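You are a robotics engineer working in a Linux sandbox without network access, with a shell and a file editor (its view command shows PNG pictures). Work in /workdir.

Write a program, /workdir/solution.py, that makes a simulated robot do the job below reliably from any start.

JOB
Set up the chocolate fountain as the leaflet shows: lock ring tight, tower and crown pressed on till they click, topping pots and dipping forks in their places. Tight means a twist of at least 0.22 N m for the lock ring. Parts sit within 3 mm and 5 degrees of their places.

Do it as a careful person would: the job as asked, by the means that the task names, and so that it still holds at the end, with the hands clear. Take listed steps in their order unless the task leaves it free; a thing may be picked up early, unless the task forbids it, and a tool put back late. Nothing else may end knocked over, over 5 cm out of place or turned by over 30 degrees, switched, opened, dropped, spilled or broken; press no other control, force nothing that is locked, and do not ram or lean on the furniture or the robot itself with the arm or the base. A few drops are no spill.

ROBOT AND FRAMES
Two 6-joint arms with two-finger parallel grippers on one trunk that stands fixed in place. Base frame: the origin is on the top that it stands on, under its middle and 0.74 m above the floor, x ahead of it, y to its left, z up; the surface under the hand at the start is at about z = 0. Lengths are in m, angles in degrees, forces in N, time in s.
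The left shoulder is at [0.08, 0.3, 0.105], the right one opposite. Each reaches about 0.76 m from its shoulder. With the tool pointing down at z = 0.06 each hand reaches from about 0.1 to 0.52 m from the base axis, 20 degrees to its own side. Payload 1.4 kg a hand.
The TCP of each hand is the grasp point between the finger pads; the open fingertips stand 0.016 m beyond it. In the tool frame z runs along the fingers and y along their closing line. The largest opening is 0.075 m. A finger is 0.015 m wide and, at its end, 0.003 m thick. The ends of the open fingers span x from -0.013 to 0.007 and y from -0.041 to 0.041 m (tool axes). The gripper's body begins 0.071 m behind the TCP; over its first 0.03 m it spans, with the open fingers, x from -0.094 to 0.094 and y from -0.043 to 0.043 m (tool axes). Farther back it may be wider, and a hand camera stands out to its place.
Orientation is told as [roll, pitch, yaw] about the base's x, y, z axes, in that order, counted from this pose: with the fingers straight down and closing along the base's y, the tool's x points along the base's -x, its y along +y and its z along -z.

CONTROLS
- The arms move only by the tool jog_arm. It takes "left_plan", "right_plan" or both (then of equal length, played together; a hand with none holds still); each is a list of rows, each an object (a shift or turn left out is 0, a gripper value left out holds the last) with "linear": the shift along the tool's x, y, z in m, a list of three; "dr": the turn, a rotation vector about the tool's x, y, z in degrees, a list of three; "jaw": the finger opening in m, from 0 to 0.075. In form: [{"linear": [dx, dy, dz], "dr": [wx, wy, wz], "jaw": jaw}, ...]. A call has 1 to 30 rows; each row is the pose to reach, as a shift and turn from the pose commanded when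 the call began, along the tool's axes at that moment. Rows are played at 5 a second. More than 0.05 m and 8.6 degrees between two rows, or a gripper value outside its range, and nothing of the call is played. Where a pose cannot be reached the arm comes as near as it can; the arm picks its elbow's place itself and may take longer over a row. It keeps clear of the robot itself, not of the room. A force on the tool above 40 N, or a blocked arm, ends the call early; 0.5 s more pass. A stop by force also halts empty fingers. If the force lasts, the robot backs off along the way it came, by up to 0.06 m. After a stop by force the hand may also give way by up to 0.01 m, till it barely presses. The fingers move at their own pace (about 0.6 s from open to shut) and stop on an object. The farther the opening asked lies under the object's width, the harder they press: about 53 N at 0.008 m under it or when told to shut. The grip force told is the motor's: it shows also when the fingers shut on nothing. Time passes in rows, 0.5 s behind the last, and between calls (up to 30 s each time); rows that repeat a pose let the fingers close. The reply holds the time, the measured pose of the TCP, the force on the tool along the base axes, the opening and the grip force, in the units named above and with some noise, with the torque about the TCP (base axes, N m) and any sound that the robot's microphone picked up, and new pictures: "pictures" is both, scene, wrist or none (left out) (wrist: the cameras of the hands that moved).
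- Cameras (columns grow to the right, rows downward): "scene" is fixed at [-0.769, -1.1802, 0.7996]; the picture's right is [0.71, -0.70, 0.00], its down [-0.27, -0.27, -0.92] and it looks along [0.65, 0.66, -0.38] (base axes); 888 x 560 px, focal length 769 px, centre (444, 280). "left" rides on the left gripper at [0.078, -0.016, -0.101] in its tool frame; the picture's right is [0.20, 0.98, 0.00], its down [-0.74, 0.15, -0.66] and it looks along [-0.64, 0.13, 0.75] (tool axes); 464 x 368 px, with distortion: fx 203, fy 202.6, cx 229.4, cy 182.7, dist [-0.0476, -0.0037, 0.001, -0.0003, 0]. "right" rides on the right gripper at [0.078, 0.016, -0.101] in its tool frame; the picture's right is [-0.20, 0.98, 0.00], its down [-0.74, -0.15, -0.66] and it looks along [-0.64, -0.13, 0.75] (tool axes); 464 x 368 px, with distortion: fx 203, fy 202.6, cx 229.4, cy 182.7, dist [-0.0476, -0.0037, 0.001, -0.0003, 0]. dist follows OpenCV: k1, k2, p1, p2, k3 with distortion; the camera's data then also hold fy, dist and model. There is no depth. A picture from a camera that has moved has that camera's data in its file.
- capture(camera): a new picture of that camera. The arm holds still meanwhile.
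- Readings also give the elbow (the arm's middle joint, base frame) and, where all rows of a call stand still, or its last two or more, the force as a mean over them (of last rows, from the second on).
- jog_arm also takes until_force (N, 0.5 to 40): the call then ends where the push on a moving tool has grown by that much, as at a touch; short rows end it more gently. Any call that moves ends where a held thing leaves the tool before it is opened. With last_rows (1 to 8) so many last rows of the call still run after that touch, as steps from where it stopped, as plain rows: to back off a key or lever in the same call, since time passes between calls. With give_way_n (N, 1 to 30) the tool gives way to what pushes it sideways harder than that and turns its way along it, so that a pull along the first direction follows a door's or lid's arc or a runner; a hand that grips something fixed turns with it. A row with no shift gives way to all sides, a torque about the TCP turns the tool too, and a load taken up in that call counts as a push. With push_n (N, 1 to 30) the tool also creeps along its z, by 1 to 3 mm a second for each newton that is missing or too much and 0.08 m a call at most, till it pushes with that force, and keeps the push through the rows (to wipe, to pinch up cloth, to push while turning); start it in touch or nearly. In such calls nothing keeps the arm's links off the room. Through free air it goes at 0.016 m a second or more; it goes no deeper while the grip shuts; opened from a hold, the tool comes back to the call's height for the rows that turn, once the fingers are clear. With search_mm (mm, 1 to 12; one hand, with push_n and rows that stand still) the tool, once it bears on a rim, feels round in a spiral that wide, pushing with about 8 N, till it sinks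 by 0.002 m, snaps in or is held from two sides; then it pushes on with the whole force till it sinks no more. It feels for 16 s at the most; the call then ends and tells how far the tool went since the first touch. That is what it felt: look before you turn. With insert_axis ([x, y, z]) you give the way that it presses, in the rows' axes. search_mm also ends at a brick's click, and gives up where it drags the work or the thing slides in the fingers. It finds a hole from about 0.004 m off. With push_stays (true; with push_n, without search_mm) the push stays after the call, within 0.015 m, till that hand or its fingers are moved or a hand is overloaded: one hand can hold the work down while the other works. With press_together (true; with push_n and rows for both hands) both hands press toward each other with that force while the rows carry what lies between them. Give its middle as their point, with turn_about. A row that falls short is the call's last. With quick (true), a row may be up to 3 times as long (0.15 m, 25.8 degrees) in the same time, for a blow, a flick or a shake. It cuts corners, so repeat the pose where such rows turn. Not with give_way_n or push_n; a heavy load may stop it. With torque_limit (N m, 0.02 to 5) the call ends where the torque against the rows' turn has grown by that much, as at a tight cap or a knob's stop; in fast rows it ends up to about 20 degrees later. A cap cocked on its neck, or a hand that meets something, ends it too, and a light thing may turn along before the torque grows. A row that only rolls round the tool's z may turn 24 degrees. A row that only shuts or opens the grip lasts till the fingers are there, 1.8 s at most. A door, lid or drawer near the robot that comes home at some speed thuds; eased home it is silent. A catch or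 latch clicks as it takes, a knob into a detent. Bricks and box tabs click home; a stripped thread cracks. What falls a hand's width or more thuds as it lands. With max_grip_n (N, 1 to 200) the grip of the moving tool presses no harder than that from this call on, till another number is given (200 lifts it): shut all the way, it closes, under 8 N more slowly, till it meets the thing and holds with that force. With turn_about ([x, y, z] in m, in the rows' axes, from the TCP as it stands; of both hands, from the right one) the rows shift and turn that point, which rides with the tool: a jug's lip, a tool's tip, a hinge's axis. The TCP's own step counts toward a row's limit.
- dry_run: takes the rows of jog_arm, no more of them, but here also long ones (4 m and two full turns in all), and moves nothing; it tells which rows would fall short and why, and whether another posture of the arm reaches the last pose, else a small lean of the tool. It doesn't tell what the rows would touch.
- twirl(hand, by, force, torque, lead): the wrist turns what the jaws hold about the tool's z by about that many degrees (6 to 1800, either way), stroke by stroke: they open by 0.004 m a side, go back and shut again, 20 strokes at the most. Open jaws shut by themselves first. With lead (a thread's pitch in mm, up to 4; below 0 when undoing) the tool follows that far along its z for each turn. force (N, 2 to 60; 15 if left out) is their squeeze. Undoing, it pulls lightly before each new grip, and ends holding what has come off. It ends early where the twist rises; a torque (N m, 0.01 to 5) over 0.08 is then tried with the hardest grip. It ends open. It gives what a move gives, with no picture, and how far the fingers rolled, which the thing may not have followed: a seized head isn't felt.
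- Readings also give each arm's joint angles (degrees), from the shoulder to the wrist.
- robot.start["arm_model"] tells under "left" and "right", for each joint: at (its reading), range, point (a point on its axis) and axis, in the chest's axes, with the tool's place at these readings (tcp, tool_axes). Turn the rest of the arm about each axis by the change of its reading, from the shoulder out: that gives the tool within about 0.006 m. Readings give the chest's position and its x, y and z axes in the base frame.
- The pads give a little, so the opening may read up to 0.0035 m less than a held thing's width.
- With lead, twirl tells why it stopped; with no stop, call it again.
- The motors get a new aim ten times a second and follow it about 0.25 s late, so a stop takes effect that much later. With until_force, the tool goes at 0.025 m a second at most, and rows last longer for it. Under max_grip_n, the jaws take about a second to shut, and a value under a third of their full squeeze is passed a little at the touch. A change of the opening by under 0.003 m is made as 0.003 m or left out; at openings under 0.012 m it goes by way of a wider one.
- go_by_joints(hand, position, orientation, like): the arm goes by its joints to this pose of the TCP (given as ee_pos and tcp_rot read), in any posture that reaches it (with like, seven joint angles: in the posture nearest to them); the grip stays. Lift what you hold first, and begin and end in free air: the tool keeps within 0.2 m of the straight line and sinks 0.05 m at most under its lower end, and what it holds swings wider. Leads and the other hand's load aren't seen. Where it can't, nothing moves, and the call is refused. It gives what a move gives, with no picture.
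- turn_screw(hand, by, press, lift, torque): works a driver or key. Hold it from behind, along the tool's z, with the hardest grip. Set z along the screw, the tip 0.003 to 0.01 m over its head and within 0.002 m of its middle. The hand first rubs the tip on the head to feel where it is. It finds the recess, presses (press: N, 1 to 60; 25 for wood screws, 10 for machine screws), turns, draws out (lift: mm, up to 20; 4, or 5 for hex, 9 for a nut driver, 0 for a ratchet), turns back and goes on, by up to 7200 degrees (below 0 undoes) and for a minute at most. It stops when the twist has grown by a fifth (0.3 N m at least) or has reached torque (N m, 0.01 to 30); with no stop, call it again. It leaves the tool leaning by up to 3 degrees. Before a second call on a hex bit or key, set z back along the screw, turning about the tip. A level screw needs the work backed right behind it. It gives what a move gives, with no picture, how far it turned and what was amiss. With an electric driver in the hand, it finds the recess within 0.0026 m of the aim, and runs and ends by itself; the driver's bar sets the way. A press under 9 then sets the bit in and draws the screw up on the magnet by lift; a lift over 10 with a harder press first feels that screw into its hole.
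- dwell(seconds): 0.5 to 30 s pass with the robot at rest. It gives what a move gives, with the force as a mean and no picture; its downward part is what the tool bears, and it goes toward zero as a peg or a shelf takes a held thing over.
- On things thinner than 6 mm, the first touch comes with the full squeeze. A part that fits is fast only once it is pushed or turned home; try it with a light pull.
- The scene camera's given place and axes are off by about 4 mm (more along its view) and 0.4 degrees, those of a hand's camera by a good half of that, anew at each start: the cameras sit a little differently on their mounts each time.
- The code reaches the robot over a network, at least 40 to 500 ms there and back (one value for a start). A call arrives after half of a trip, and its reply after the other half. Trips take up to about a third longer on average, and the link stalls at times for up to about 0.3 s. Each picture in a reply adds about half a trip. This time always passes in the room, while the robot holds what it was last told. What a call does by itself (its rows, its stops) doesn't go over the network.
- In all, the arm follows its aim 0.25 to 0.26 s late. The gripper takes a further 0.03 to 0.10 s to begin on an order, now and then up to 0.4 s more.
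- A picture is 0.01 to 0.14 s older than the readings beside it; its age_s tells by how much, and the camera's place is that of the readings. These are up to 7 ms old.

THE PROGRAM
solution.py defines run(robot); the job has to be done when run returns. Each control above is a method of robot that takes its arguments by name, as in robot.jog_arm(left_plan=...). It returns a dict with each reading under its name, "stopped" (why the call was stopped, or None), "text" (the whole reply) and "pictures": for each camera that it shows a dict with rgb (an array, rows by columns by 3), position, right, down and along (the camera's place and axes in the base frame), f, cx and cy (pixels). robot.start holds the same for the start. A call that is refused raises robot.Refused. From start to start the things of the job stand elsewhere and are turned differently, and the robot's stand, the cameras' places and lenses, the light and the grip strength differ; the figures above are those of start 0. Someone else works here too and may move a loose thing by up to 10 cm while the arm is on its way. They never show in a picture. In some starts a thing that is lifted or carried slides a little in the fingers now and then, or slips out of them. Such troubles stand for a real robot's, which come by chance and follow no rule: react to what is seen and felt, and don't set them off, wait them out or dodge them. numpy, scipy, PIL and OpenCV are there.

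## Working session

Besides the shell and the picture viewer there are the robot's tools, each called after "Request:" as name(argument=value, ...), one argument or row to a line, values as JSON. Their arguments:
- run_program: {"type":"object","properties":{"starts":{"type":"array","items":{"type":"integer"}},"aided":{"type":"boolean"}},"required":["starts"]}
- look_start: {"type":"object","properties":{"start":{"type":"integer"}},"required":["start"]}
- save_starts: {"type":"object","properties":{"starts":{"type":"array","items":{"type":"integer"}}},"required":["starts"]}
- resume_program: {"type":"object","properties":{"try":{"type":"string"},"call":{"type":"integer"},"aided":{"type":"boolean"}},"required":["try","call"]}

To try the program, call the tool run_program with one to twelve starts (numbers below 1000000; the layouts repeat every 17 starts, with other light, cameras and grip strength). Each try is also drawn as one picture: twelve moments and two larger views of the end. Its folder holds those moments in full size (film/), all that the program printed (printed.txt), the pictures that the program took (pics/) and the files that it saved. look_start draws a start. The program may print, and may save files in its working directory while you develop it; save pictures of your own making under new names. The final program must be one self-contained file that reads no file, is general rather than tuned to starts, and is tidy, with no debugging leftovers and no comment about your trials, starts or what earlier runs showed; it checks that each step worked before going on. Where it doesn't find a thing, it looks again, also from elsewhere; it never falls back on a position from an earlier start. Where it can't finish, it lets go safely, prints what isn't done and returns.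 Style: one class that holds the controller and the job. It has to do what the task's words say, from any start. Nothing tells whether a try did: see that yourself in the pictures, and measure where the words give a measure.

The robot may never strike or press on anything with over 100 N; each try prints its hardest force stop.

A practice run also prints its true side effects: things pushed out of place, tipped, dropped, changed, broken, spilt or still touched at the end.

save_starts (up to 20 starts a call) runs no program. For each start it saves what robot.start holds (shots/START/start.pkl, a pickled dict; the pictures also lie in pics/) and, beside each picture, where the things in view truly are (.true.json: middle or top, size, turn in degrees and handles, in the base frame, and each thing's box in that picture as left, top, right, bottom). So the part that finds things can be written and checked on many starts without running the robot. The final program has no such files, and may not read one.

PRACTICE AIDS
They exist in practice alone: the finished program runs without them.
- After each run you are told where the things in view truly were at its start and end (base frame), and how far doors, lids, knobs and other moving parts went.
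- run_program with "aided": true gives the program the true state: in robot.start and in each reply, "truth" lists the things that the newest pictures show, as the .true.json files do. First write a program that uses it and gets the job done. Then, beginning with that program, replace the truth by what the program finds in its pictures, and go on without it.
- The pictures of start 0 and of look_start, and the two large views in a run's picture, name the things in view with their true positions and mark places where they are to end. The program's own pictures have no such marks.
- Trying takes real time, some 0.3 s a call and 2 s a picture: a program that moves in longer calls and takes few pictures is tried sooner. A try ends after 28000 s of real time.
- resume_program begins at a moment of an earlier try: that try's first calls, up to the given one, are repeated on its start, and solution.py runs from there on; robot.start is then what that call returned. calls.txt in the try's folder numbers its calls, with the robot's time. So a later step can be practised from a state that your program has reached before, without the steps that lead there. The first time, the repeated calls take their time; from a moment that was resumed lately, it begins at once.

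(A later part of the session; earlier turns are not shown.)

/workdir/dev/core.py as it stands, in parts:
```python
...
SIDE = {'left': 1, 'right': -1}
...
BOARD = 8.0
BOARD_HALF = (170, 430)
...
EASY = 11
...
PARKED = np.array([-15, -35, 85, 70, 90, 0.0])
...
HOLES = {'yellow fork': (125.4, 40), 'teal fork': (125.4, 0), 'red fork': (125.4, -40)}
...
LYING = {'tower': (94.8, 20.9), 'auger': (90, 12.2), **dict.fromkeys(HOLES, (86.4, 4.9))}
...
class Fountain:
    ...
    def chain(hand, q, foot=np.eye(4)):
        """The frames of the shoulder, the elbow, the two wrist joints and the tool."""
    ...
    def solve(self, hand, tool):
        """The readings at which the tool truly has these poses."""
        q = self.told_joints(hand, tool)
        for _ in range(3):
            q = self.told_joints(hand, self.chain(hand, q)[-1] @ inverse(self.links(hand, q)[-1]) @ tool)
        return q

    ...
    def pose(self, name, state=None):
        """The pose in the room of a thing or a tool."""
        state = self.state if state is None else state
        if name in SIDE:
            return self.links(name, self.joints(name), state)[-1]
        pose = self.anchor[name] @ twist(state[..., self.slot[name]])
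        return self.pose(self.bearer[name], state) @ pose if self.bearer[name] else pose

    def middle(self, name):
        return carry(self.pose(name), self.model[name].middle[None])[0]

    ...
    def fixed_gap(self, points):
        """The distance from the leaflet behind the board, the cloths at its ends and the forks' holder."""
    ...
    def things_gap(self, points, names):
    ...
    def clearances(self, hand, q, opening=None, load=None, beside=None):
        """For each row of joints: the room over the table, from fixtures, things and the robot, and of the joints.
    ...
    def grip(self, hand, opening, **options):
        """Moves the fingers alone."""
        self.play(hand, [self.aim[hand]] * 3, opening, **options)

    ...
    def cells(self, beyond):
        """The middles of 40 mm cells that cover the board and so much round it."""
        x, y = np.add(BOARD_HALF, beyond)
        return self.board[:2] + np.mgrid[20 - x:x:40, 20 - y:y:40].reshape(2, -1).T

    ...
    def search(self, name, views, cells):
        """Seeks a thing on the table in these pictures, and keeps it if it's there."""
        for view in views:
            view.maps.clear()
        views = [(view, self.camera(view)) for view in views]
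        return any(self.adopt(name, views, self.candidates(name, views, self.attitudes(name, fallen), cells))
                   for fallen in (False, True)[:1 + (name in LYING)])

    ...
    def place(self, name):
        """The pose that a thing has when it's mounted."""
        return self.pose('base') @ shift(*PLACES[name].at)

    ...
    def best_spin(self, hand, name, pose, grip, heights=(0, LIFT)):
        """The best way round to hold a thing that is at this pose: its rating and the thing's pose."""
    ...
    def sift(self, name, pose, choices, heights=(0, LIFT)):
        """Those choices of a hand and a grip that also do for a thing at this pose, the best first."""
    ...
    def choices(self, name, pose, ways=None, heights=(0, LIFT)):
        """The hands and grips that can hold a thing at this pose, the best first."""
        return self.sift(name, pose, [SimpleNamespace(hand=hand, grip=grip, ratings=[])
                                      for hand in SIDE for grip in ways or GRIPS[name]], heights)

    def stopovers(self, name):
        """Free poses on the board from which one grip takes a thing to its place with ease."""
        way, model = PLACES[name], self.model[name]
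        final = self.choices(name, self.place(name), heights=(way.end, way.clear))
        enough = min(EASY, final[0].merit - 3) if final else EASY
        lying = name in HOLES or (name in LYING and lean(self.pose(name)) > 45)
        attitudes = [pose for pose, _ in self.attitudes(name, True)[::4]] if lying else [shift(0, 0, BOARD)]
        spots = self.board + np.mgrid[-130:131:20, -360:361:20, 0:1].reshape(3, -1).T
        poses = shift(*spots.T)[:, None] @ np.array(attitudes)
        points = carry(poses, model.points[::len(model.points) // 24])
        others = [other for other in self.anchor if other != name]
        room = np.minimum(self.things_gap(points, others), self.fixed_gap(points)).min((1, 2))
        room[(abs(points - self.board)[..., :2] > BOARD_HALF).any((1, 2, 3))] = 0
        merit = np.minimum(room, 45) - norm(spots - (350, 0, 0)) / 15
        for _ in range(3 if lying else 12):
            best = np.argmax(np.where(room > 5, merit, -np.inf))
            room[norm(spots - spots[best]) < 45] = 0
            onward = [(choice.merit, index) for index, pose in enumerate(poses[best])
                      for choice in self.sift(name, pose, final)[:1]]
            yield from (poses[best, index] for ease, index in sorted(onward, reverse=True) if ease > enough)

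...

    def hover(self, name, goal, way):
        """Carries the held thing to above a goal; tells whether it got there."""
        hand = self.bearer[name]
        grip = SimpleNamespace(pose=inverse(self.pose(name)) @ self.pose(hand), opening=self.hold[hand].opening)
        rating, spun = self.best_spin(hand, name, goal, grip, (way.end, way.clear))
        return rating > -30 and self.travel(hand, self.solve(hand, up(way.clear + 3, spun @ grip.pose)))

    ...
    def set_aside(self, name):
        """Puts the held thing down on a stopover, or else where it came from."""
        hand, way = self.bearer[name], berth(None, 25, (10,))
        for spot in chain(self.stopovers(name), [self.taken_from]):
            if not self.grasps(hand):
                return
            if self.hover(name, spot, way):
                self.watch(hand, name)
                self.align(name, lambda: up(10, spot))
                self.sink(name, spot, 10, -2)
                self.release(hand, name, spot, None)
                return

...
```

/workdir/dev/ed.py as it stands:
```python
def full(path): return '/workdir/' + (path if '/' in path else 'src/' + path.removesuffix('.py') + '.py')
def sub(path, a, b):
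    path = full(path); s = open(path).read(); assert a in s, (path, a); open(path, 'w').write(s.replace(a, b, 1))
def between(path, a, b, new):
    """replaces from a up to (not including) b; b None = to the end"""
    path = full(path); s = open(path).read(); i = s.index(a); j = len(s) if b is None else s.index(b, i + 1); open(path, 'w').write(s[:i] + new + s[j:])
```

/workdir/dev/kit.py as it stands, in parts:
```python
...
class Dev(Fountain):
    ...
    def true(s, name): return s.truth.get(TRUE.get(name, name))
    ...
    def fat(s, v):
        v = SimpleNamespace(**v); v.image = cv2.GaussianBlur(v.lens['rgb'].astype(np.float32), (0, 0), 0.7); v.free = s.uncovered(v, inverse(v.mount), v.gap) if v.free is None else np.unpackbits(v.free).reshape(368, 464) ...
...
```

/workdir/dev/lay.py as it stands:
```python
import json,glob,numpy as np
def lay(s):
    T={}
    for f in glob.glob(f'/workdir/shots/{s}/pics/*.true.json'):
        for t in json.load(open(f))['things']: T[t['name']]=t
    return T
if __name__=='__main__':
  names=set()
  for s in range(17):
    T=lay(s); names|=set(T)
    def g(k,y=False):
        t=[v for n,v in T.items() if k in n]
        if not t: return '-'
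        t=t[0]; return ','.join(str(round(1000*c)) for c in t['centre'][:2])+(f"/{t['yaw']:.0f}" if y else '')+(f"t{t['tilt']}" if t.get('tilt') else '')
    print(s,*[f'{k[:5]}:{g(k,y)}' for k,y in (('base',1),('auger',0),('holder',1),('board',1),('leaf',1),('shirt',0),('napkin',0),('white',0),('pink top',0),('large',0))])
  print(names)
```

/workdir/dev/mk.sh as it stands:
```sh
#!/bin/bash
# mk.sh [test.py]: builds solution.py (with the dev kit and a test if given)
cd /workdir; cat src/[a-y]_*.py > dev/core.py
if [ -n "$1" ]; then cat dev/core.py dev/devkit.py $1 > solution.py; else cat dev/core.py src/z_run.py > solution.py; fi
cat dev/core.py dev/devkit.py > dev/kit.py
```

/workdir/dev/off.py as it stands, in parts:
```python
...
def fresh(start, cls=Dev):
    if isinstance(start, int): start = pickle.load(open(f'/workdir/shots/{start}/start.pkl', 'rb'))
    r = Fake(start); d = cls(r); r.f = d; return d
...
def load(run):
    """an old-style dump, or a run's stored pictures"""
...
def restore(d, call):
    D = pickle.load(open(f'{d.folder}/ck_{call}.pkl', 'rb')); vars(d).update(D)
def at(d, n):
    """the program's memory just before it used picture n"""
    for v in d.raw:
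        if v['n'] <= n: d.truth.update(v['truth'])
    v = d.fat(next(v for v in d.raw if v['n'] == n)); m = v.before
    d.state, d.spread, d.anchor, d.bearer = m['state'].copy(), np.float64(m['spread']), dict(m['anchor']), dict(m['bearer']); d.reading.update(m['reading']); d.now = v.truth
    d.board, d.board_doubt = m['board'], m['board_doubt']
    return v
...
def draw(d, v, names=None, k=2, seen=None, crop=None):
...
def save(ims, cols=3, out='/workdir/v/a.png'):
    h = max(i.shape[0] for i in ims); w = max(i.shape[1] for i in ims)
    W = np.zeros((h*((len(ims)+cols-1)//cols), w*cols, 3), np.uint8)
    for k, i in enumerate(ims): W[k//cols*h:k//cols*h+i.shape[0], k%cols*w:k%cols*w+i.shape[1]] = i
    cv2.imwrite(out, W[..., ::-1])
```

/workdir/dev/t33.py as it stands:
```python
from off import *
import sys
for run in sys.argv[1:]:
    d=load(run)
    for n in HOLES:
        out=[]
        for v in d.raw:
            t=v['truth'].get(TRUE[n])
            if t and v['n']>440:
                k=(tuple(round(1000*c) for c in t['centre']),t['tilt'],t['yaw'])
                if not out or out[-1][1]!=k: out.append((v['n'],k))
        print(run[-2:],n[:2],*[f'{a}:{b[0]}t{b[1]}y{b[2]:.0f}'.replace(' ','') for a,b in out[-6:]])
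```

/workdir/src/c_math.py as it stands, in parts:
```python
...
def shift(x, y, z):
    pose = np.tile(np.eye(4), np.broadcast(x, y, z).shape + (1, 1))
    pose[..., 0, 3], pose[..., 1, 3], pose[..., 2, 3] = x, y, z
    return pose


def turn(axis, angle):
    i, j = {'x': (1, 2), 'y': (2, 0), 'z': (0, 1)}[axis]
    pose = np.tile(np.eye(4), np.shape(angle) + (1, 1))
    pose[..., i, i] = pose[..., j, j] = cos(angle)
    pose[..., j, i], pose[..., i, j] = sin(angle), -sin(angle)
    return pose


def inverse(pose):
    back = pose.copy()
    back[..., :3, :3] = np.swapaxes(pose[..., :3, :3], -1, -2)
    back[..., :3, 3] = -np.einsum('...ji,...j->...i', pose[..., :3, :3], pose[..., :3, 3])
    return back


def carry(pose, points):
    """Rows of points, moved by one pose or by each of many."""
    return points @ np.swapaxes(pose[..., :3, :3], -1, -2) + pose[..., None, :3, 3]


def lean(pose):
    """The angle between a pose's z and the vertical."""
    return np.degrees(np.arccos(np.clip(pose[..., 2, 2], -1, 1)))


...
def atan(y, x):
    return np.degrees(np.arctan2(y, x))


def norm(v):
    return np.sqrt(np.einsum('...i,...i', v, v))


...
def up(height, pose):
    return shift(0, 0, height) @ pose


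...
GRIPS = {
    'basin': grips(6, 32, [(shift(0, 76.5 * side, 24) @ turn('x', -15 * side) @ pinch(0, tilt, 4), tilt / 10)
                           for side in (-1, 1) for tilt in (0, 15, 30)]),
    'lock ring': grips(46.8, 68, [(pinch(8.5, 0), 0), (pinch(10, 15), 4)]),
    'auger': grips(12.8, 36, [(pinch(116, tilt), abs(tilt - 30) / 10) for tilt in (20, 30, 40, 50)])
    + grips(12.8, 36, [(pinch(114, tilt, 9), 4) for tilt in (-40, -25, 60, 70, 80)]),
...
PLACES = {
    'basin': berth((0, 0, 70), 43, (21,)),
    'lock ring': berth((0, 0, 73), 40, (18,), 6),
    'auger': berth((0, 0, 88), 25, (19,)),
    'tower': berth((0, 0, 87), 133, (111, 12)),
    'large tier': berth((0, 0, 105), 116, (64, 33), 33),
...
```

```bash
cd /workdir/dev; cat t31.py; python t31.py 036_start68 036_start69 036_start70 036_start71 036_start73 036_start74 036_start75 036_start76 036_start77 036_start78 036_start79
```

```text
from off import *
import sys
for run in sys.argv[1:]:
    d=load(run); T={}
    for v in d.raw: T.update(v['truth'])
    b=T['fountain base']; B=shift(*(1000*np.array(b['centre'])*[1,1,0]))@turn('z',b['yaw']); out=[]
    for n in [*HOLES,*SEATS]:
        t=T[TRUE[n]]; p=carry(inverse(B),1000*np.array([t['centre']]))[0]-(*PLACES[n].at[:2],0)
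        out.append(f"{n[:2]} {p} {norm(p[:2]):.1f} t{t['tilt']}")
    print(run[-7:],*out,sep=' | ')
print(T[TRUE['yellow fork']]); print(d.first['truth'][0]); print([ (t['name'],t['tilt']) for t in d.first['truth'] if 'fork' in t['name']])
start68 | ye [-1.8 -2.7 74. ] 3.3 t3 | te [-1.4 -3.  74. ] 3.3 t3 | re [-1.5 -1.3 74. ] 2.0 t0 | wh [ 1.2 -0.2 34. ] 1.2 t0 | pi [ 1.9  0.7 34. ] 2.0 t0
start69 | ye [-0.5  1.2 74. ] 1.2 t0 | te [ 1.4 -2.5 74. ] 2.9 t5 | re [-2.7 -2.5 73. ] 3.7 t5 | wh [ 1.7 -1.2 34. ] 2.1 t0 | pi [ 1.9  0.1 34. ] 1.9 t0
start70 | ye [-1.9 -1.8 74. ] 2.7 t2 | te [-2.2 -2.3 74. ] 3.2 t3 | re [-1.4 -1.9 74. ] 2.4 t3 | wh [ 3.  -1.1 34. ] 3.2 t0 | pi [ 1.3 -0.7 34. ] 1.5 t0
start71 | ye [ 2.2  1.5 74. ] 2.7 t3 | te [ 1.6  1.4 73. ] 2.2 t5 | re [ 2.1 -0.6 74. ] 2.2 t4 | wh [ 2.   0.3 34. ] 2.0 t0 | pi [ 2.4  0.2 34. ] 2.4 t0
start73 | ye [-1.4 -2.  74. ] 2.4 t2 | te [-2.4 -2.  74. ] 3.1 t3 | re [-2.4 -1.  74. ] 2.6 t3 | wh [ 1.3  0.5 34. ] 1.4 t0 | pi [ 2.3  0.5 34. ] 2.4 t0
start74 | ye [-2.4 -2.  74. ] 3.1 t3 | te [-3.4 -1.  74. ] 3.5 t3 | re [-2.4 -2.  74. ] 3.1 t2 | wh [ 1.3  0.5 34. ] 1.4 t0 | pi [ 2.3  0.5 34. ] 2.4 t0
start75 | ye [ 2. -2. 74.] 2.8 t4 | te [-1.5 -1.2 74. ] 1.9 t2 | re [-2.1  2.5 73. ] 3.3 t5 | wh [ 1.8  0.3 34. ] 1.8 t0 | pi [ 2.4  0.3 34. ] 2.5 t0
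start76 | ye [-1.4 -2.  74. ] 2.4 t2 | te [-2.4 -1.  74. ] 2.6 t2 | re [ 0.6 -2.  74. ] 2.1 t3 | wh [ 1.3 -0.5 34. ] 1.4 t0 | pi [ 1.3  0.5 34. ] 1.4 t0
start77 | ye [-2.4 -2.  74. ] 3.1 t3 | te [-2.4 -2.  74. ] 3.1 t2 | re [-2.4 -2.  74. ] 3.1 t4 | wh [ 1.3 -1.5 34. ] 2.0 t0 | pi [ 1.3 -0.5 34. ] 1.4 t0
start78 | ye [-2.8  1.9 74. ] 3.4 t2 | te [-2.   2.5 74. ] 3.2 t2 | re [-1.9  1.9 74. ] 2.7 t3 | wh [ 1.5 -0.3 34. ] 1.5 t0 | pi [ 1.3  0.6 34. ] 1.5 t0
start79 | ye [-3.1 -1.3 74. ] 3.4 t3 | te [-3.4 -1.5 73. ] 3.7 t5 | re [-1.7 -1.3 74. ] 2.2 t2 | wh [ 1.6 -1.2 34. ] 2.0 t0 | pi [ 2.3 -1.1 34. ] 2.5 t0
{'name': 'yellow dipping fork', 'centre': [0.224, -0.092, 0.074], 'size': [0.012, 0.012, 0.105], 'yaw': -34.0, 'tilt': 3, 'foot_top_z': [0.021, 0.126]}
{'name': 'fountain base', 'centre': [0.216, 0.036, 0.06], 'size': [0.32, 0.144, 0.103], 'yaw': -104.0, 'tilt': 0, 'foot_top_z': [0.008, 0.111]}
[('red dipping fork', 0), ('teal dipping fork', 0), ('yellow dipping fork', 0), ('fork holder', 0)]
```

```bash
cd /workdir/dev; for s in 69 71 75 79; do echo == $s; sed 's/  */ /g' ../runs/036_start$s/dev.txt | grep -A60 "fetch yellow" | grep -E "prop|released|INSTALL|NO |fetch" | cut -c1-150; done; sed -i "s/v\['n'\]>440/v['n']>480/; s/out\[-6:\]/out[-5:]/" t33.py; python t33.py 036_start69 036_start71 036_start75 036_start79
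```

```text
== 69
[518] fetch yellow fork False ('right', 20, 45, 12)
[544] prop [0.7 0.5 1.7] [1.0, 0.5, 1.8] [129.4 13.9 73.3] lean 1.7 true [129 14 74] 2
[548] released [0.71, 0.73]
[548] INSTALL yellow fork True [131. 12.5 72.9] lean 0.0 true [130 12 74] 0
[548] fetch teal fork False ('right', 22, 30, 12)
[576] prop [0.6 0.2 1.8] [0.8, 0.6, 3.1] [121. -25.2 73.1] lean 1.8 true [121 -27 74] 2
[580] released [0.73, 0.71]
[580] INSTALL teal fork True [122.5 -26.7 72.9] lean 0.0 true [124 -27 74] 3
[580] fetch red fork False ('right', 20, 30, 12)
[617] l red fork: NO 0.33 n61 s2 [116. -64.2 106.6] lean 1.4 true [116 -64 106] 6
[623] prop [2.1 0.7 2. ] [1.5, 0.5, 1.3] [112.4 -64.8 73.6] lean 2.0 true [112 -66 74] 2
[627] released [0.68, 0.68]
[627] INSTALL red fork True [114. -65.9 72.9] lean 0.0 true [110 -69 73] 5
== 71
[485] fetch yellow fork False ('right', 22, 30, 12)
[497] NO ROUTE right 0 [-3.7 14.7 84.6 50.9 90.2 -2.6] [73.6 39.7 42.8 66.7 88.7 -2.1] [10. 17.8]
[513] prop [ 0.5 -1. 2.3] [-0.5, 0.2, -0.6] [-37.1 127.3 71.9] lean 2.3 true [-37 127 74] 2
[517] released [0.78, 0.77]
[517] INSTALL yellow fork True [-35.1 126.9 72.9] lean 0.0 true [-37 128 74] 3
[517] fetch teal fork False ('right', 15, 45, 12)
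[553] prop [ 0.8 -0.2 1.7] [-0.1, -0.3, -0.2] [ 3.8 127.4 72.7] lean 1.7 true [ 5 127 74] 2
[557] released [0.73, 0.72]
[557] INSTALL teal fork True [ 4.8 125.3 72.9] lean 0.0 true [ 5 127 74] 3
[557] fetch red fork False ('right', 16, 60, 12)
[589] r red fork: NO unseen [ 45.1 126.6 72.5] lean 2.7 true [ 46 126 74] 4
[589] prop [ 1. -0.4 2.8] [-0.6, 1.5, 2.1] [ 45.2 126.5 72.4] lean 2.8 true [ 46 126 74] 4
[593] released [0.36, 0.0]
[601] INSTALL red fork True [ 44.8 123.7 72.9] lean 0.0 true [ 45 126 74] 4
== 75
[595] fetch yellow fork False ('right', 23, 15, 12)
[622] l yellow fork: NO 0.23 n44 s0 [ 94.8 -91.5 97.2] lean 0.5 true [ 95 -90 97] 1
[622] l yellow fork: NO 0.36 n44 s1 [ 94.8 -91.5 97.2] lean 0.5 true [ 95 -90 97] 1
[625] r yellow fork: NO 0.25 n29 s1 [ 92.2 -89.3 73.7] lean 2.1 true [ 94 -89 74] 1
[625] prop [4.3 1. 1.5] [1.4, 0.3, 3.2] [ 92.7 -89.2 74. ] lean 1.4 true [ 94 -89 74] 1
[629] released [0.7, 0.69]
[629] INSTALL yellow fork True [ 95.1 -91. 73. ] lean 0.0 true [ 95 -93 74] 4
[629] fetch teal fork False ('right', 23, 15, 12)
[654] l teal fork: NO 0.21 n55 s1 [ 59.3 -109.6 109.9] lean 0.0 true [ 60 -109 110] 1
[654] l teal fork: NO 0.40 n54 s0 [ 59.3 -109.6 109.9] lean 0.0 true [ 60 -109 110] 1
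[660] r teal fork: NO 0.28 n26 s1 [ 58.1 -108.2 73.1] lean 2.2 true [ 59 -109 74] 2
[660] r teal fork: NO 0.47 n29 s0 [ 58.1 -108.2 73.1] lean 2.2 true [ 59 -109 74] 2
[660] prop [1.5 0.3 2.4] [0.7, 0.6, 1.7] [ 58. -109.2 73.2] lean 2.4 true [ 59 -109 74] 2
[664] released [0.68, 0.66]
[664] INSTALL teal fork True [ 60. -110.1 73. ] lean 0.0 true [ 59 -109 74] 2
[664] fetch red fork False ('right', 22, 15, 12)
[692] l red fork: NO 0.33 n15 s0 [ 22.7 -126.9 74.1] lean 1.9 true [ 24 -128 74] 2
[692] l red fork: NO 0.29 n18 s0 [ 22.7 -126.9 74.1] lean 1.9 true [ 24 -128 74] 2
[692] prop [0.4 1. 2. ] [0.8, 0.1, 1.4] [ 23.7 -127.9 73.9] lean 2.0 true [ 24 -128 74] 2
[696] released [0.67, 0.64]
[696] INSTALL red fork True [ 24.8 -129.2 73. ] lean 0.0 true [ 27 -126 73] 5
== 79
[483] fetch yellow fork False ('right', 23, 15, 12)
[515] prop [1.5 0.8 2. ] [0.6, 1.0, 0.3] [ 7.2 -128.9 73.6] lean 2.0 true [ 8 -129 75] 2
[519] released [0.66, 0.65]
[519] INSTALL yellow fork True [ 8.5 -131.3 72.9] lean 0.0 true [ 8 -128 74] 3
[519] fetch teal fork False ('right', 22, 15, 12)
[547] prop [ 0.6 -0. 2.1] [0.7, -0.5, -0.8] [ -32.6 -121.1 72.8] lean 2.1 true [ -32 -121 74] 2
[551] released [0.7, 0.7]
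[551] INSTALL teal fork True [ -30.4 -121.7 72.9] lean 0.0 true [ -31 -118 73] 5
[551] fetch red fork False ('right', 18, 45, 12)
[579] prop [ 0.6 -0.4 2.1] [0.9, -0.8, 1.5] [ -70.8 -110.2 72.5] lean 2.1 true [ -70 -111 74] 2
[583] released [0.58, 0.6]
[583] INSTALL red fork True [ -69.2 -112. 72.9] lean 0.0 true [ -70 -110 74] 2
69 ye 537:(373,118,109)t1y-28 540:(372,117,95)t0y-28 543:(371,120,74)t2y-29 548:(372,119,74)t0y-29 592:(373,119,74)t0y-29
69 te 580:(366,80,74)t3y-48 592:(365,76,74)t4y-48 613:(365,76,73)t4y-48 614:(365,76,74)t4y-48 622:(365,76,74)t5y-48
69 re 613:(356,41,106)t5y-12 616:(358,43,106)t6y-12 619:(354,38,98)t1y-12 622:(354,41,74)t2y-12 627:(352,38,73)t5y-12
71 ye 506:(201,192,111)t0y-13 509:(200,191,99)t1y-13 512:(198,192,74)t2y-13 517:(198,193,74)t3y-13 593:(198,194,74)t3y-13
71 te 546:(240,192,112)t0y-77 549:(239,189,97)t1y-77 552:(240,192,74)t2y-77 557:(240,192,74)t3y-77 588:(238,192,73)t5y-75
71 re 577:(281,189,115)t1y-57 582:(280,189,112)t0y-57 585:(279,188,91)t1y-57 588:(281,191,74)t4y-57 593:(280,191,74)t4y-57
75 ye 618:(307,-44,109)t1y-41 621:(307,-45,97)t1y-41 624:(306,-44,73)t1y-41 625:(306,-44,74)t1y-41 629:(307,-48,74)t4y-41
75 te 644:(480,-282,112)t0y-90 646:(273,-66,120)t1y-51 653:(272,-64,110)t1y-51 656:(272,-64,96)t1y-51 659:(271,-64,74)t2y-52
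75 re 680:(237,-85,122)t1y-61 685:(237,-85,109)t1y-61 688:(238,-84,98)t1y-61 691:(236,-83,74)t2y-61 696:(239,-81,73)t5y-61
79 ye 503:(226,-95,110)t0y-34 508:(225,-95,111)t0y-34 511:(225,-95,98)t1y-34 514:(224,-93,75)t2y-34 519:(224,-92,74)t3y-34
79 te 533:(188,-85,123)t0y-14 540:(187,-86,111)t0y-14 543:(186,-86,98)t0y-14 546:(184,-85,74)t2y-15 551:(185,-82,73)t5y-15
79 re 566:(150,-77,123)t0y41 572:(148,-77,110)t1y41 575:(147,-76,98)t1y41 578:(146,-75,74)t2y40 583:(146,-74,74)t2y40
```

```bash
cd /workdir/dev; cat > t40.py <<'E'
from off import *
d=load('036_start72'); ns=[v['n'] for v in d.raw if 266<v['n']<281]; restore(d,248); d.say=print; d.log=None
A=dict(d.anchor); v=at(d,ns[0]); 
T=d.true('tower'); print(T); 
d.anchor['tower']=A['tower']; d.bearer['tower']=None
vs=[d.fat(v) for v in d.raw if 251<v['n']<=266]; d.anchor.pop('tower'); d.reading.update(vs[-1].before['reading'])
print(d.search('tower',vs,d.cells(110)[norm(d.cells(110)-(470,-200))<150])); print(d.pose('tower'))
pickle.dump((d.state,d.spread,d.anchor,d.bearer,d.reading,d.board),open('/tmp/s72.pkl','wb'))
for hand in SIDE:
  for g in GRIPS['tower']:
    r,sp=d.best_spin(hand,'tower',d.pose('tower'),g)
    if r>-60:
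        tool=sp@g.pose; q=d.solve(hand,up(np.linspace(0,45,4),tool)); print(hand,g.width,round(atan(g.pose[0,2],-g.pose[2,2])),round(r),d.clearances(hand,q,g.opening,beside=PARKED).min(0))
ims=[draw(d,v,None,1) for v in vs[1:7]]; save(ims,3)
E
python t40.py
```

```text
{'name': 'fountain tower', 'centre': [0.452, -0.219, 0.029], 'size': [0.046, 0.046, 0.12], 'yaw': 111.0, 'tilt': 95, 'foot_top_z': [-0.001, 0.059]}
SEARCH tower 42/18 19s 
True
[[  -0.1    0.2    1.   399.6]
 [   0.     1.    -0.2 -201. ]
 [  -1.    -0.    -0.1   33.1]
 [   0.     0.     0.     1. ]]
right 46 95 2 [ 43.2  22.5   4.  489.2  53.9]
right 46 110 10 [ 40.7  37.7  12.7 608.7 243.7]
right 46 125 10 [ 40.1  50.3  12.8 594.9 431.6]
right 41 95 -25 [ 45.4  -5.5  -5.  463.6  49. ]
right 41 110 9 [ 18.3  14.6  25.9 616.9 156.5]
right 41 125 15 [ 25.5  18.7  22.3 605.7 403.9]
right 36 95 -58 [ 30.7 -16.1 -11.  417.8  28.5]
right 36 110 3 [ 13.2   8.1  25.9 597.2 129.3]
right 36 125 3 [ 12.6   8.6  23.3 611.8 370.1]
right 31 110 -30 [ 22.4  -6.7  17.5 616.9 170.1]
right 31 125 -10 [  8.3   1.   22.1 615.2 360.3]
```

View /workdir/v/a.png

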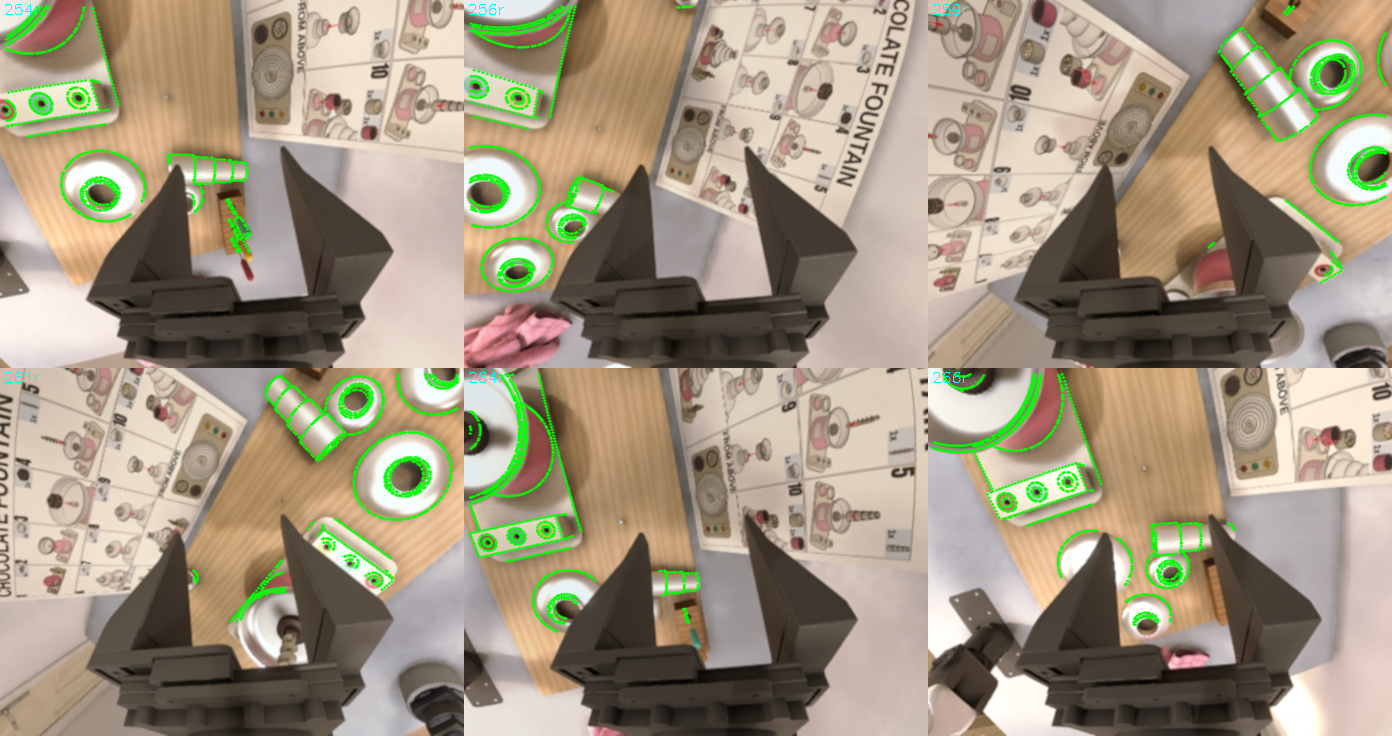

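```bash
cd /workdir/dev; cat > t41.py <<'E'
from off import *
d=fresh(0); d.say=print; d.state,d.spread,d.anchor,d.bearer,d.reading,d.board=pickle.load(open('/tmp/s72.pkl','rb')); d.board_doubt=6
n='tower'; way=PLACES[n]; T=lambda c:(c.hand[0],c.grip.width,round(atan(c.grip.pose[0,2],-c.grip.pose[2,2])),round(c.merit))
first=d.choices(n,d.pose(n)); print([T(c) for c in first]); final=d.choices(n,d.place(n),heights=(way.end,way.clear)); print([T(c) for c in final])
t=time.time()
for sp in d.stopovers(n): print(carry(sp,d.model[n].middle[None])[0], round(atan(sp[1,2],sp[0,2])), [T(c) for c in d.sift(n,sp,final)[:1]], [T(c) for c in d.sift(n,sp,first)[:2]])
print(time.time()-t)
for xy in ((420,-90),(330,-150),(400,-20),(250,-330)):
  for h in range(0,360,30):
    sp=shift(*xy,BOARD+20.9)@turn('z',h)@turn('y',94.8)@shift(0,0,-60); print(xy,h,[T(c) for c in d.sift(n,sp,final)[:1]], [T(c) for c in d.sift(n,sp,first)[:2]])
E
python t41.py
```

```text
[('r', 41, 125, 10), ('r', 41, 110, 5), ('r', 46, 110, 4), ('r', 46, 125, 3), ('r', 36, 110, -1), ('r', 36, 125, -2), ('r', 46, 95, -4), ('r', 31, 125, -18)]
[('r', 36, 55, 21), ('l', 36, 55, 21), ('r', 36, 65, 20), ('l', 36, 65, 20), ('r', 36, 75, 20), ('r', 31, 55, 20), ('l', 31, 45, 20), ('l', 31, 55, 20), ('l', 36, 75, 20), ('r', 41, 65, 19), ('l', 41, 65, 19), ('r', 36, 85, 19), ('r', 31, 65, 19), ('l', 31, 65, 19), ('l', 36, 85, 19), ('r', 41, 75, 19), ('l', 41, 75, 19), ('r', 31, 75, 18), ('l', 31, 75, 18), ('l', 41, 85, 18), ('r', 31, 85, 18), ('r', 41, 85, 18), ('l', 31, 85, 18), ('l', 46, 75, 17), ('r', 46, 75, 17), ('r', 31, 45, 16), ('r', 41, 55, 15), ('l', 41, 55, 15), ('r', 36, 95, 12), ('r', 41, 95, 11), ('l', 36, 95, 10), ('r', 46, 65, 10), ('l', 46, 65, 10), ('l', 36, -60, 9), ('r', 31, 95, 8), ('l', 41, 95, 8), ('r',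 31, -75, 7), ('l', 31, 95, 6), ('r', 36, -60, 6), ('l', 31, -75, 2), ('l', 46, 85, 1), ('r', 46, 85, 1), ('l', 31, -60, -5), ('r', 46, 55, -8), ('l', 46, 55, -8), ('r', 31, -60, -9), ('r', 41, -60, -24)]
[314.  300.   28.9] 0 [('l', 36, 85, 21)] []
[314.  300.   28.9] -8 [('l', 36, 85, 21)] []
[314.  300.   28.9] -40 [('l', 36, 85, 20)] []
[314.  300.   28.9] -72 [('l', 36, 75, 20)] []
[314.  300.   28.9] 32 [('l', 36, 85, 20)] []
[314.  300.   28.9] 96 [('l', 36, 75, 19)] []
[314.  300.   28.9] -104 [('l', 36, 75, 19)] []
[314.  300.   28.9] 128 [('l', 36, 75, 19)] []
[314.  300.   28.9] 64 [('l', 41, 85, 19)] []
[314.  300.   28.9] -136 [('l', 31, 75, 17)] []
[314.  300.   28.9] -168 [('l', 36, -60, 11)] []
[314.  300.   28.9] 160 [('l', 36, -60, 11)] []
[254.  300.   28.9] -40 [('l', 36, 75, 21)] []
[254.  300.   28.9] 0 [('l', 36, 85, 21)] []
[254.  300.   28.9] -8 [('l', 36, 85, 21)] []
[254.  300.   28.9] 32 [('l', 36, 85, 20)] []
[254.  300.   28.9] 64 [('l', 36, 75, 20)] []
[254.  300.   28.9] -72 [('l', 36, 75, 20)] []
[254.  300.   28.9] 96 [('l', 36, 75, 20)] []
[254.  300.   28.9] -104 [('l', 36, 75, 20)] []
[254.  300.   28.9] 128 [('l', 36, 75, 19)] []
[254.  300.   28.9] -136 [('l', 41, 75, 15)] []
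[274.  360.   28.9] 0 [('l', 36, 85, 21)] []
[274.  360.   28.9] -40 [('l', 36, 75, 21)] []
[274.  360.   28.9] -72 [('l', 36, 75, 20)] []
[274.  360.   28.9] -8 [('l', 36, 85, 20)] []
[274.  360.   28.9] 32 [('l', 41, 85, 20)] []
[274.  360.   28.9] -104 [('l', 36, 75, 19)] []
[274.  360.   28.9] 64 [('l', 41, 85, 19)] []
[274.  360.   28.9] 96 [('l', 41, 85, 18)] []
[274.  360.   28.9] 128 [('l', 41, 75, 18)] []
[274.  360.   28.9] 160 [('l', 36, 65, 15)] []
[274.  360.   28.9] -136 [('l', 36, -60, 11)] []
61.31458401679993
(420, -90) 0 [('r', 41, 95, 13)] [('r', 41, 125, 10), ('r', 41, 110, 6)]
(420, -90) 30 [('l', 36, 95, 10)] [('r', 41, 125, 12), ('r', 41, 110, 7)]
(420, -90) 60 [('l', 36, 75, 17)] [('r', 41, 125, 11), ('r', 41, 110, 7)]
(420, -90) 90 [('r', 41, 95, 13)] [('r', 41, 125, 11), ('r', 41, 110, 7)]
(420, -90) 120 [('r', 46, 75, 16)] [('r', 41, 125, 11), ('r', 41, 110, 6)]
(420, -90) 150 [('r', 46, 75, -7)] []
(420, -90) 180 [('r', 31, -75, 8)] []
(420, -90) 210 [('r', 31, -75, 9)] []
(420, -90) 240 [('r', 31, -75, 9)] []
(420, -90) 270 [('r', 36, 75, 19)] []
(420, -90) 300 [('r', 36, 75, 18)] [('r', 36, 110, 0), ('r', 46, 95, -2)]
(420, -90) 330 [('r', 41, 85, 15)] [('r', 46, 95, -2), ('r', 46, 110, -3)]
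(330, -150) 0 [('r', 36, 85, 16)] [('r', 36, 110, 0), ('r', 36, 125, -1)]
(330, -150) 30 [('r', 31, 95, 10)] [('r', 41, 125, 3), ('r', 46, 125, 0)]
(330, -150) 60 [('r', 41, 95, 3)] [('r', 41, 125, 11), ('r', 41, 110, 6)]
(330, -150) 90 [('r', 41, 95, 13)] [('r', 41, 125, 11), ('r', 41, 110, 7)]
(330, -150) 120 [('r', 41, 95, 5)] [('r', 41, 125, 0), ('r', 46, 95, -3)]
(330, -150) 150 [] []
(330, -150) 180 [('r', 41, -60, -23)] []
(330, -150) 210 [('l', 36, 85, 3)] []
(330, -150) 240 [('r', 36, -60, 7)] []
(330, -150) 270 [('r', 41, 85, 17)] []
(330, -150) 300 [('r', 41, 85, 14)] [('r', 46, 95, -9)]
(330, -150) 330 [('r', 31, 85, 14)] [('r', 36, 110, -1), ('r', 36, 125, -2)]
(400, -20) 0 [('r', 36, 95, 11)] [('r', 36, 110, -4), ('r', 41, 110, -8)]
(400, -20) 30 [('l', 36, 85, 16)] [('r', 41, 110, 6), ('r', 36, 110, 0)]
(400, -20) 60 [('l', 36, 75, 19)] [('r', 41, 125, 10), ('r', 41, 110, 6)]
(400, -20) 90 [('l', 36, -60, -4)] [('r', 41, 125, 9), ('r', 46, 125, 4)]
(400, -20) 120 [] [('r', 46, 125, 4)]
(400, -20) 150 [] []
(400, -20) 180 [] []
(400, -20) 210 [('r', 41, -60, -24)] []
(400, -20) 240 [('r', 36, -60, 7)] []
(400, -20) 270 [('r', 31, 65, 9)] []
(400, -20) 300 [('r', 41, 85, 16)] []
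(400, -20) 330 [('r', 41, 85, 15)] [('r', 36, 110, -6), ('r', 41, 110, -13)]
(250, -330) 0 [('r', 36, 85, 20)] [('r', 36, 110, -6), ('r', 31, 125, -17)]
(250, -330) 30 [('r', 41, 85, 19)] [('r', 36, 110, 0), ('r', 36, 125, -1)]
(250, -330) 60 [('r', 41, 75, 19)] [('r', 46, 95, -7)]
(250, -330) 90 [('r', 46, 75, 17)] [('r', 46, 95, -4)]
(250, -330) 120 [('r', 36, 75, 19)] []
(250, -330) 150 [('r', 31, -75, 5)] []
(250, -330) 180 [] []
(250, -330) 210 [('r', 41, -60, -25)] []
(250, -330) 240 [] []
(250, -330) 270 [] [('r', 41, 125, 11), ('r', 46, 110, 6)]
(250, -330) 300 [] [('r', 46, 110, 6), ('r', 41, 125, 6)]
(250, -330) 330 [] [('r', 41, 125, 10), ('r', 46, 110, 6)]
```

```bash
cd /workdir/dev; cat > e2.py <<'E'
from ed import *
between('h_plan', '    def stopovers(', None, '''    def stopovers(self, name, holders):
        """Free poses on the board from which a thing gets to its place with ease, each with
        the best of these choices for putting it down there. The awkward ones come last."""
        way, model = PLACES[name], self.model[name]
        final = self.choices(name, self.place(name), heights=(way.end, way.clear))
        enough = min(EASY, final[0].merit - 3) if final else EASY
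        final = [choice for choice in final if choice.merit > enough - 2]
        lying = name in HOLES or (name in LYING and lean(self.pose(name)) > 45)
        attitudes = [pose for pose, _ in self.attitudes(name, True)[::4]] if lying else [shift(0, 0, BOARD)]
        spots = self.board + np.mgrid[-130:131:20, -360:361:20, 0:1].reshape(3, -1).T
        poses = shift(*spots.T)[:, None] @ np.array(attitudes)
        points = carry(poses, model.points[::len(model.points) // 24])
        others = [other for other in self.anchor if other != name]
        room = np.minimum(self.things_gap(points, others), self.fixed_gap(points)).min(2)
        room[(abs(points - self.board)[..., :2] > BOARD_HALF).any((2, 3))] = 0
        home = (350, 80 * SIDE[holders[0].hand], 0)
        merit = np.minimum(room, 45).mean(1) - norm(spots - home) / 15
        left, awkward = (room > 8).any(1), []
        for _ in range(12):
            best = np.argmax(np.where(left, merit, -np.inf))
            options = [(choice, pose) for pose in poses[best, left[best] & (room[best] > 8)]
                       for choice in self.sift(name, pose, holders)[:1]]
            left &= norm(spots - spots[best]) > 45
            for choice, pose in sorted(options, key=lambda option: -option[0].merit):
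                if any(onward.merit > enough for onward in self.sift(name, pose, final)):
                    if choice.ratings[-1] > 6:
                        yield choice, pose
                    else:
                        awkward.append((choice, pose))
        yield from sorted(awkward, key=lambda option: -option[0].merit)

    def plan(self, name):
        """The hand and grip that take a thing to its place, or to a stopover if that is awkward; or None."""
        way = PLACES[name]
        first = self.choices(name, self.pose(name))
        best = self.sift(name, self.place(name), first, (way.end, way.clear))[:1]
        self.detour = False
        if first and not (best and best[0].merit > min(EASY, first[0].merit) - 4):
            for choice, _ in self.stopovers(name, first):
                if not best or choice.merit > best[0].merit + 4:
                    self.detour = True
                    return choice
        return best[0] if best else None
''')
sub('i_handle', '''    def hover(self, name, goal, way):
        """Carries the held thing to above a goal; tells whether it got there."""
        hand = self.bearer[name]
        grip = SimpleNamespace(pose=inverse(self.pose(name)) @ self.pose(hand), opening=self.hold[hand].opening)
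''', '''    def present_grip(self, name):
        hand = self.bearer[name]
        return SimpleNamespace(pose=inverse(self.pose(name)) @ self.pose(hand), opening=self.hold[hand].opening, cost=0)

    def hover(self, name, goal, way):
        """Carries the held thing to above a goal; tells whether it got there."""
        hand, grip = self.bearer[name], self.present_grip(name)
''')
sub('i_handle', '''        for spot in chain(self.stopovers(name), [self.taken_from]):
''', '''        holder = SimpleNamespace(hand=hand, grip=self.present_grip(name), ratings=[])
        for _, spot in chain(self.stopovers(name, [holder]), [(holder, self.taken_from)]):
''')
E
python e2.py; ./mk.sh; cat > t41.py <<'E'
from off import *
d=fresh(0); d.say=print; d.state,d.spread,d.anchor,d.bearer,d.reading,d.board=pickle.load(open('/tmp/s72.pkl','rb')); d.board_doubt=6
n='tower'; way=PLACES[n]; T=lambda c:(c.hand[0],c.grip.width,round(atan(c.grip.pose[0,2],-c.grip.pose[2,2])),round(c.merit))
first=d.choices(n,d.pose(n)); final=d.choices(n,d.place(n),heights=(way.end,way.clear))
t=time.time(); print(T(d.plan(n)),d.detour,time.time()-t)
for k,(c,sp) in enumerate(d.stopovers(n,first)):
    if k<8: print(carry(sp,d.model[n].middle[None])[0], round(atan(sp[1,2],sp[0,2])), [T(c) for c in d.sift(n,sp,final)[:1]], T(c))
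print(k,time.time()-t)
E
python t41.py; grep SEARCH ../runs/036_start70/dev.txt | cut -c1-80; cat t12.py
```

```text
('r', 41, 125, 11) True 5.902183771133423
[434.   20.   28.9] 64 [('l', 41, 75, 18)] ('r', 41, 125, 11)
[434.   20.   28.9] 96 [('l', 36, -60, 11)] ('r', 41, 125, 11)
[ 434.  -160.    28.9] 32 [('r', 41, 95, 13)] ('r', 41, 125, 11)
[ 434.  -160.    28.9] 0 [('r', 41, 95, 13)] ('r', 41, 125, 11)
[ 434.  -160.    28.9] 64 [('r', 41, 95, 13)] ('r', 41, 125, 11)
[ 434.  -160.    28.9] -8 [('r', 36, 95, 14)] ('r', 41, 125, 11)
[ 434.  -160.    28.9] -40 [('r', 41, 95, 13)] ('r', 41, 110, 7)
[434.  -40.   28.9] 96 [('l', 36, -60, 11)] ('r', 41, 125, 11)
21 48.604472160339355
[88] SEARCH basin 57/9 5s 
[88] SEARCH auger 43/25 20s 
[88] SEARCH large tier 29/20 6s WRONG [0.293, -0.233, 0.023]
[136] SEARCH large tier 38/17 5s 
[136] SEARCH medium tier 28/23 4s WRONG [0.339, -0.354, 0.022]
[186] SEARCH medium tier 33/22 6s WRONG [0.339, -0.354, 0.022]
[236] SEARCH medium tier 47/20 7s 
[236] SEARCH small tier 38/22 6s 
[236] SEARCH lock ring 69/13 2s 
[236] SEARCH pink pot 54/0 2s 
[236] SEARCH yellow fork 40/0 1s 
[236] SEARCH teal fork 35/0 1s 
[236] SEARCH red fork 28/0 2s WRONG [0.481, -0.378, 0.066]
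[285] SEARCH red fork 28/0 3s WRONG [0.481, -0.378, 0.066]
[333] SEARCH red fork 45/0 2s 
[333] SEARCH tower 42/24 39s 
[333] SEARCH crown 63/37 5s 
[333] SEARCH white pot 52/34 4s 
from off import *
from lay import lay
import sys
def world(s, head=90):
    d=fresh(s); T=lay(s); d.floor=48; d.board_doubt=4
    for h in SIDE: put(d,h,np.array([-15, -35, 85, 70, 90, 0.0]))
    a=np.array(T['auger']['centre'])*1000; d.board=a*[1,1,0]+[-65,135,0]
    for n in SHAPES:
        t=T.get(TRUE.get(n,n))
        if t is None:
            k={'red fork':-42,'yellow fork':0,'teal fork':42}[n]; t=dict(centre=(d.board+[137,-360+k,66])/1000,yaw=0,tilt=0)
        c=np.array(t['centre'])*1000
        if n=='base': P=shift(c[0],c[1],8)@turn('z',t['yaw'])
        elif n=='tower' and t['tilt']: P=shift(*c)@turn('z',t['yaw']+head)@turn('y',94.8)@shift(0,0,-60)
        else: P=shift(*c)@turn('y',t['tilt'])@shift(*-d.model[n].middle)
        d.suppose(n,P,np.zeros(6))
    return d
tag=lambda c: f"{c.hand[0]}{c.merit:.0f}@{atan(c.grip.pose[0,2],-c.grip.pose[2,2]):.0f}"+(f"w{c.grip.width}" if c.grip.width in (31,36,41,46) else '') if c else 'NONE'
if __name__=='__main__':
  for s in map(int,sys.argv[1:]):
    d=world(s); out=[]; t0=time.time()
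    for n in PLACES:
        c=d.plan(n); t=tag(c)
        if d.detour:
            spot=next(p for p in d.stopovers(n) if d.sift(n,p,[c])); d.suppose(n,spot,np.zeros(6)); t=f"[{t}>{tag(d.plan(n))}]"
        d.suppose(n,d.place(n),np.zeros(6),'base')
        if n in PRESSING: t+='+'+tag(d.choices(n,d.pose(n),PRESSING[n])[0])
        if n=='lock ring': t+='+'+'/'.join(str(len(d.swing(h))) for h in SIDE)
        out.append(f"{n[:2]}:"+t)
    print(s,*out,f'{time.time()-t0:.0f}s',flush=True)
```

```bash
cd /workdir; ls; ls src dev runs | head -150; wc -l src/*.py
```

```text
dev
pics
runs
shots
solution.py
src
start0
v
dev:
base0.pkl
base1.pkl
core.py
devkit.py
e1.py
e2.py
ed.py
err.pkl
fitshape.py
geo0.py
kin.py
kit.py
lay.py
lay2.py
lib0.py
lib1.py
log
mk.sh
mon.sh
off.py
sheet.py
show.py
src_bak1
src_bak2
src_bak3
src_bak4
t1.py
t10.py
t11.py
t12.py
t13.py
t14.py
t15.py
t16.py
t17.py
t18.py
t19.py
t2.py
t20.py
t21.py
t22.py
t23.py
t24.py
t25.py
t26.py
t27.py
t28.py
t29.py
t3.py
t30.py
t31.py
t32.py
t33.py
t34.py
t35.py
t36.py
t37.py
t38.py
t39.py
t4.py
t40.py
t41.py
t5.py
t6.py
t7.py
t8.py
t9.py
vis0.py
x1.py
x10.py
x2.py
x3.py
x4.py
x5.py
x6.py
x7.py
x8.py
x9.py

runs:
002_start0
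003_start0
004_start0
005_start0
006_start0
007_start4
007_start8
008_start3
009_start3
010_start0
011_start0
012_start10
012_start3
012_start8
013_start18
013_start23
013_start26
013_start31
013_start32
013_start33
014_start0
014_start18
015_start0
016_start0
017_start0
018_start0
019_start0
020_start0
021_start0
022_start0
023_start0
024_start0
025_start0
026_start0
027_start0
028_start0
029_start0
030_start0
031_start17
031_start19
031_start21
031_start35
031_start43
031_start49
032_start35
033_start54
033_start55
033_start56
033_start57
033_start58
033_start59
033_start61
033_start62
033_start63
033_start64
033_start65
033_start67
034_start54
034_start59
034_start61
034_start65
035_start54
035_start59
035_start61
035_start63
036_start68
036_start69
036_start70
036_start71
   47 src/a_head.py
   49 src/b_shapes.py
  156 src/c_math.py
  222 src/d_init.py
  259 src/e_vision.py
  243 src/f_motion.py
  241 src/g_find.py
   94 src/h_plan.py
  346 src/i_handle.py
   59 src/j_job.py
    4 src/z_run.py
 1720 total
```

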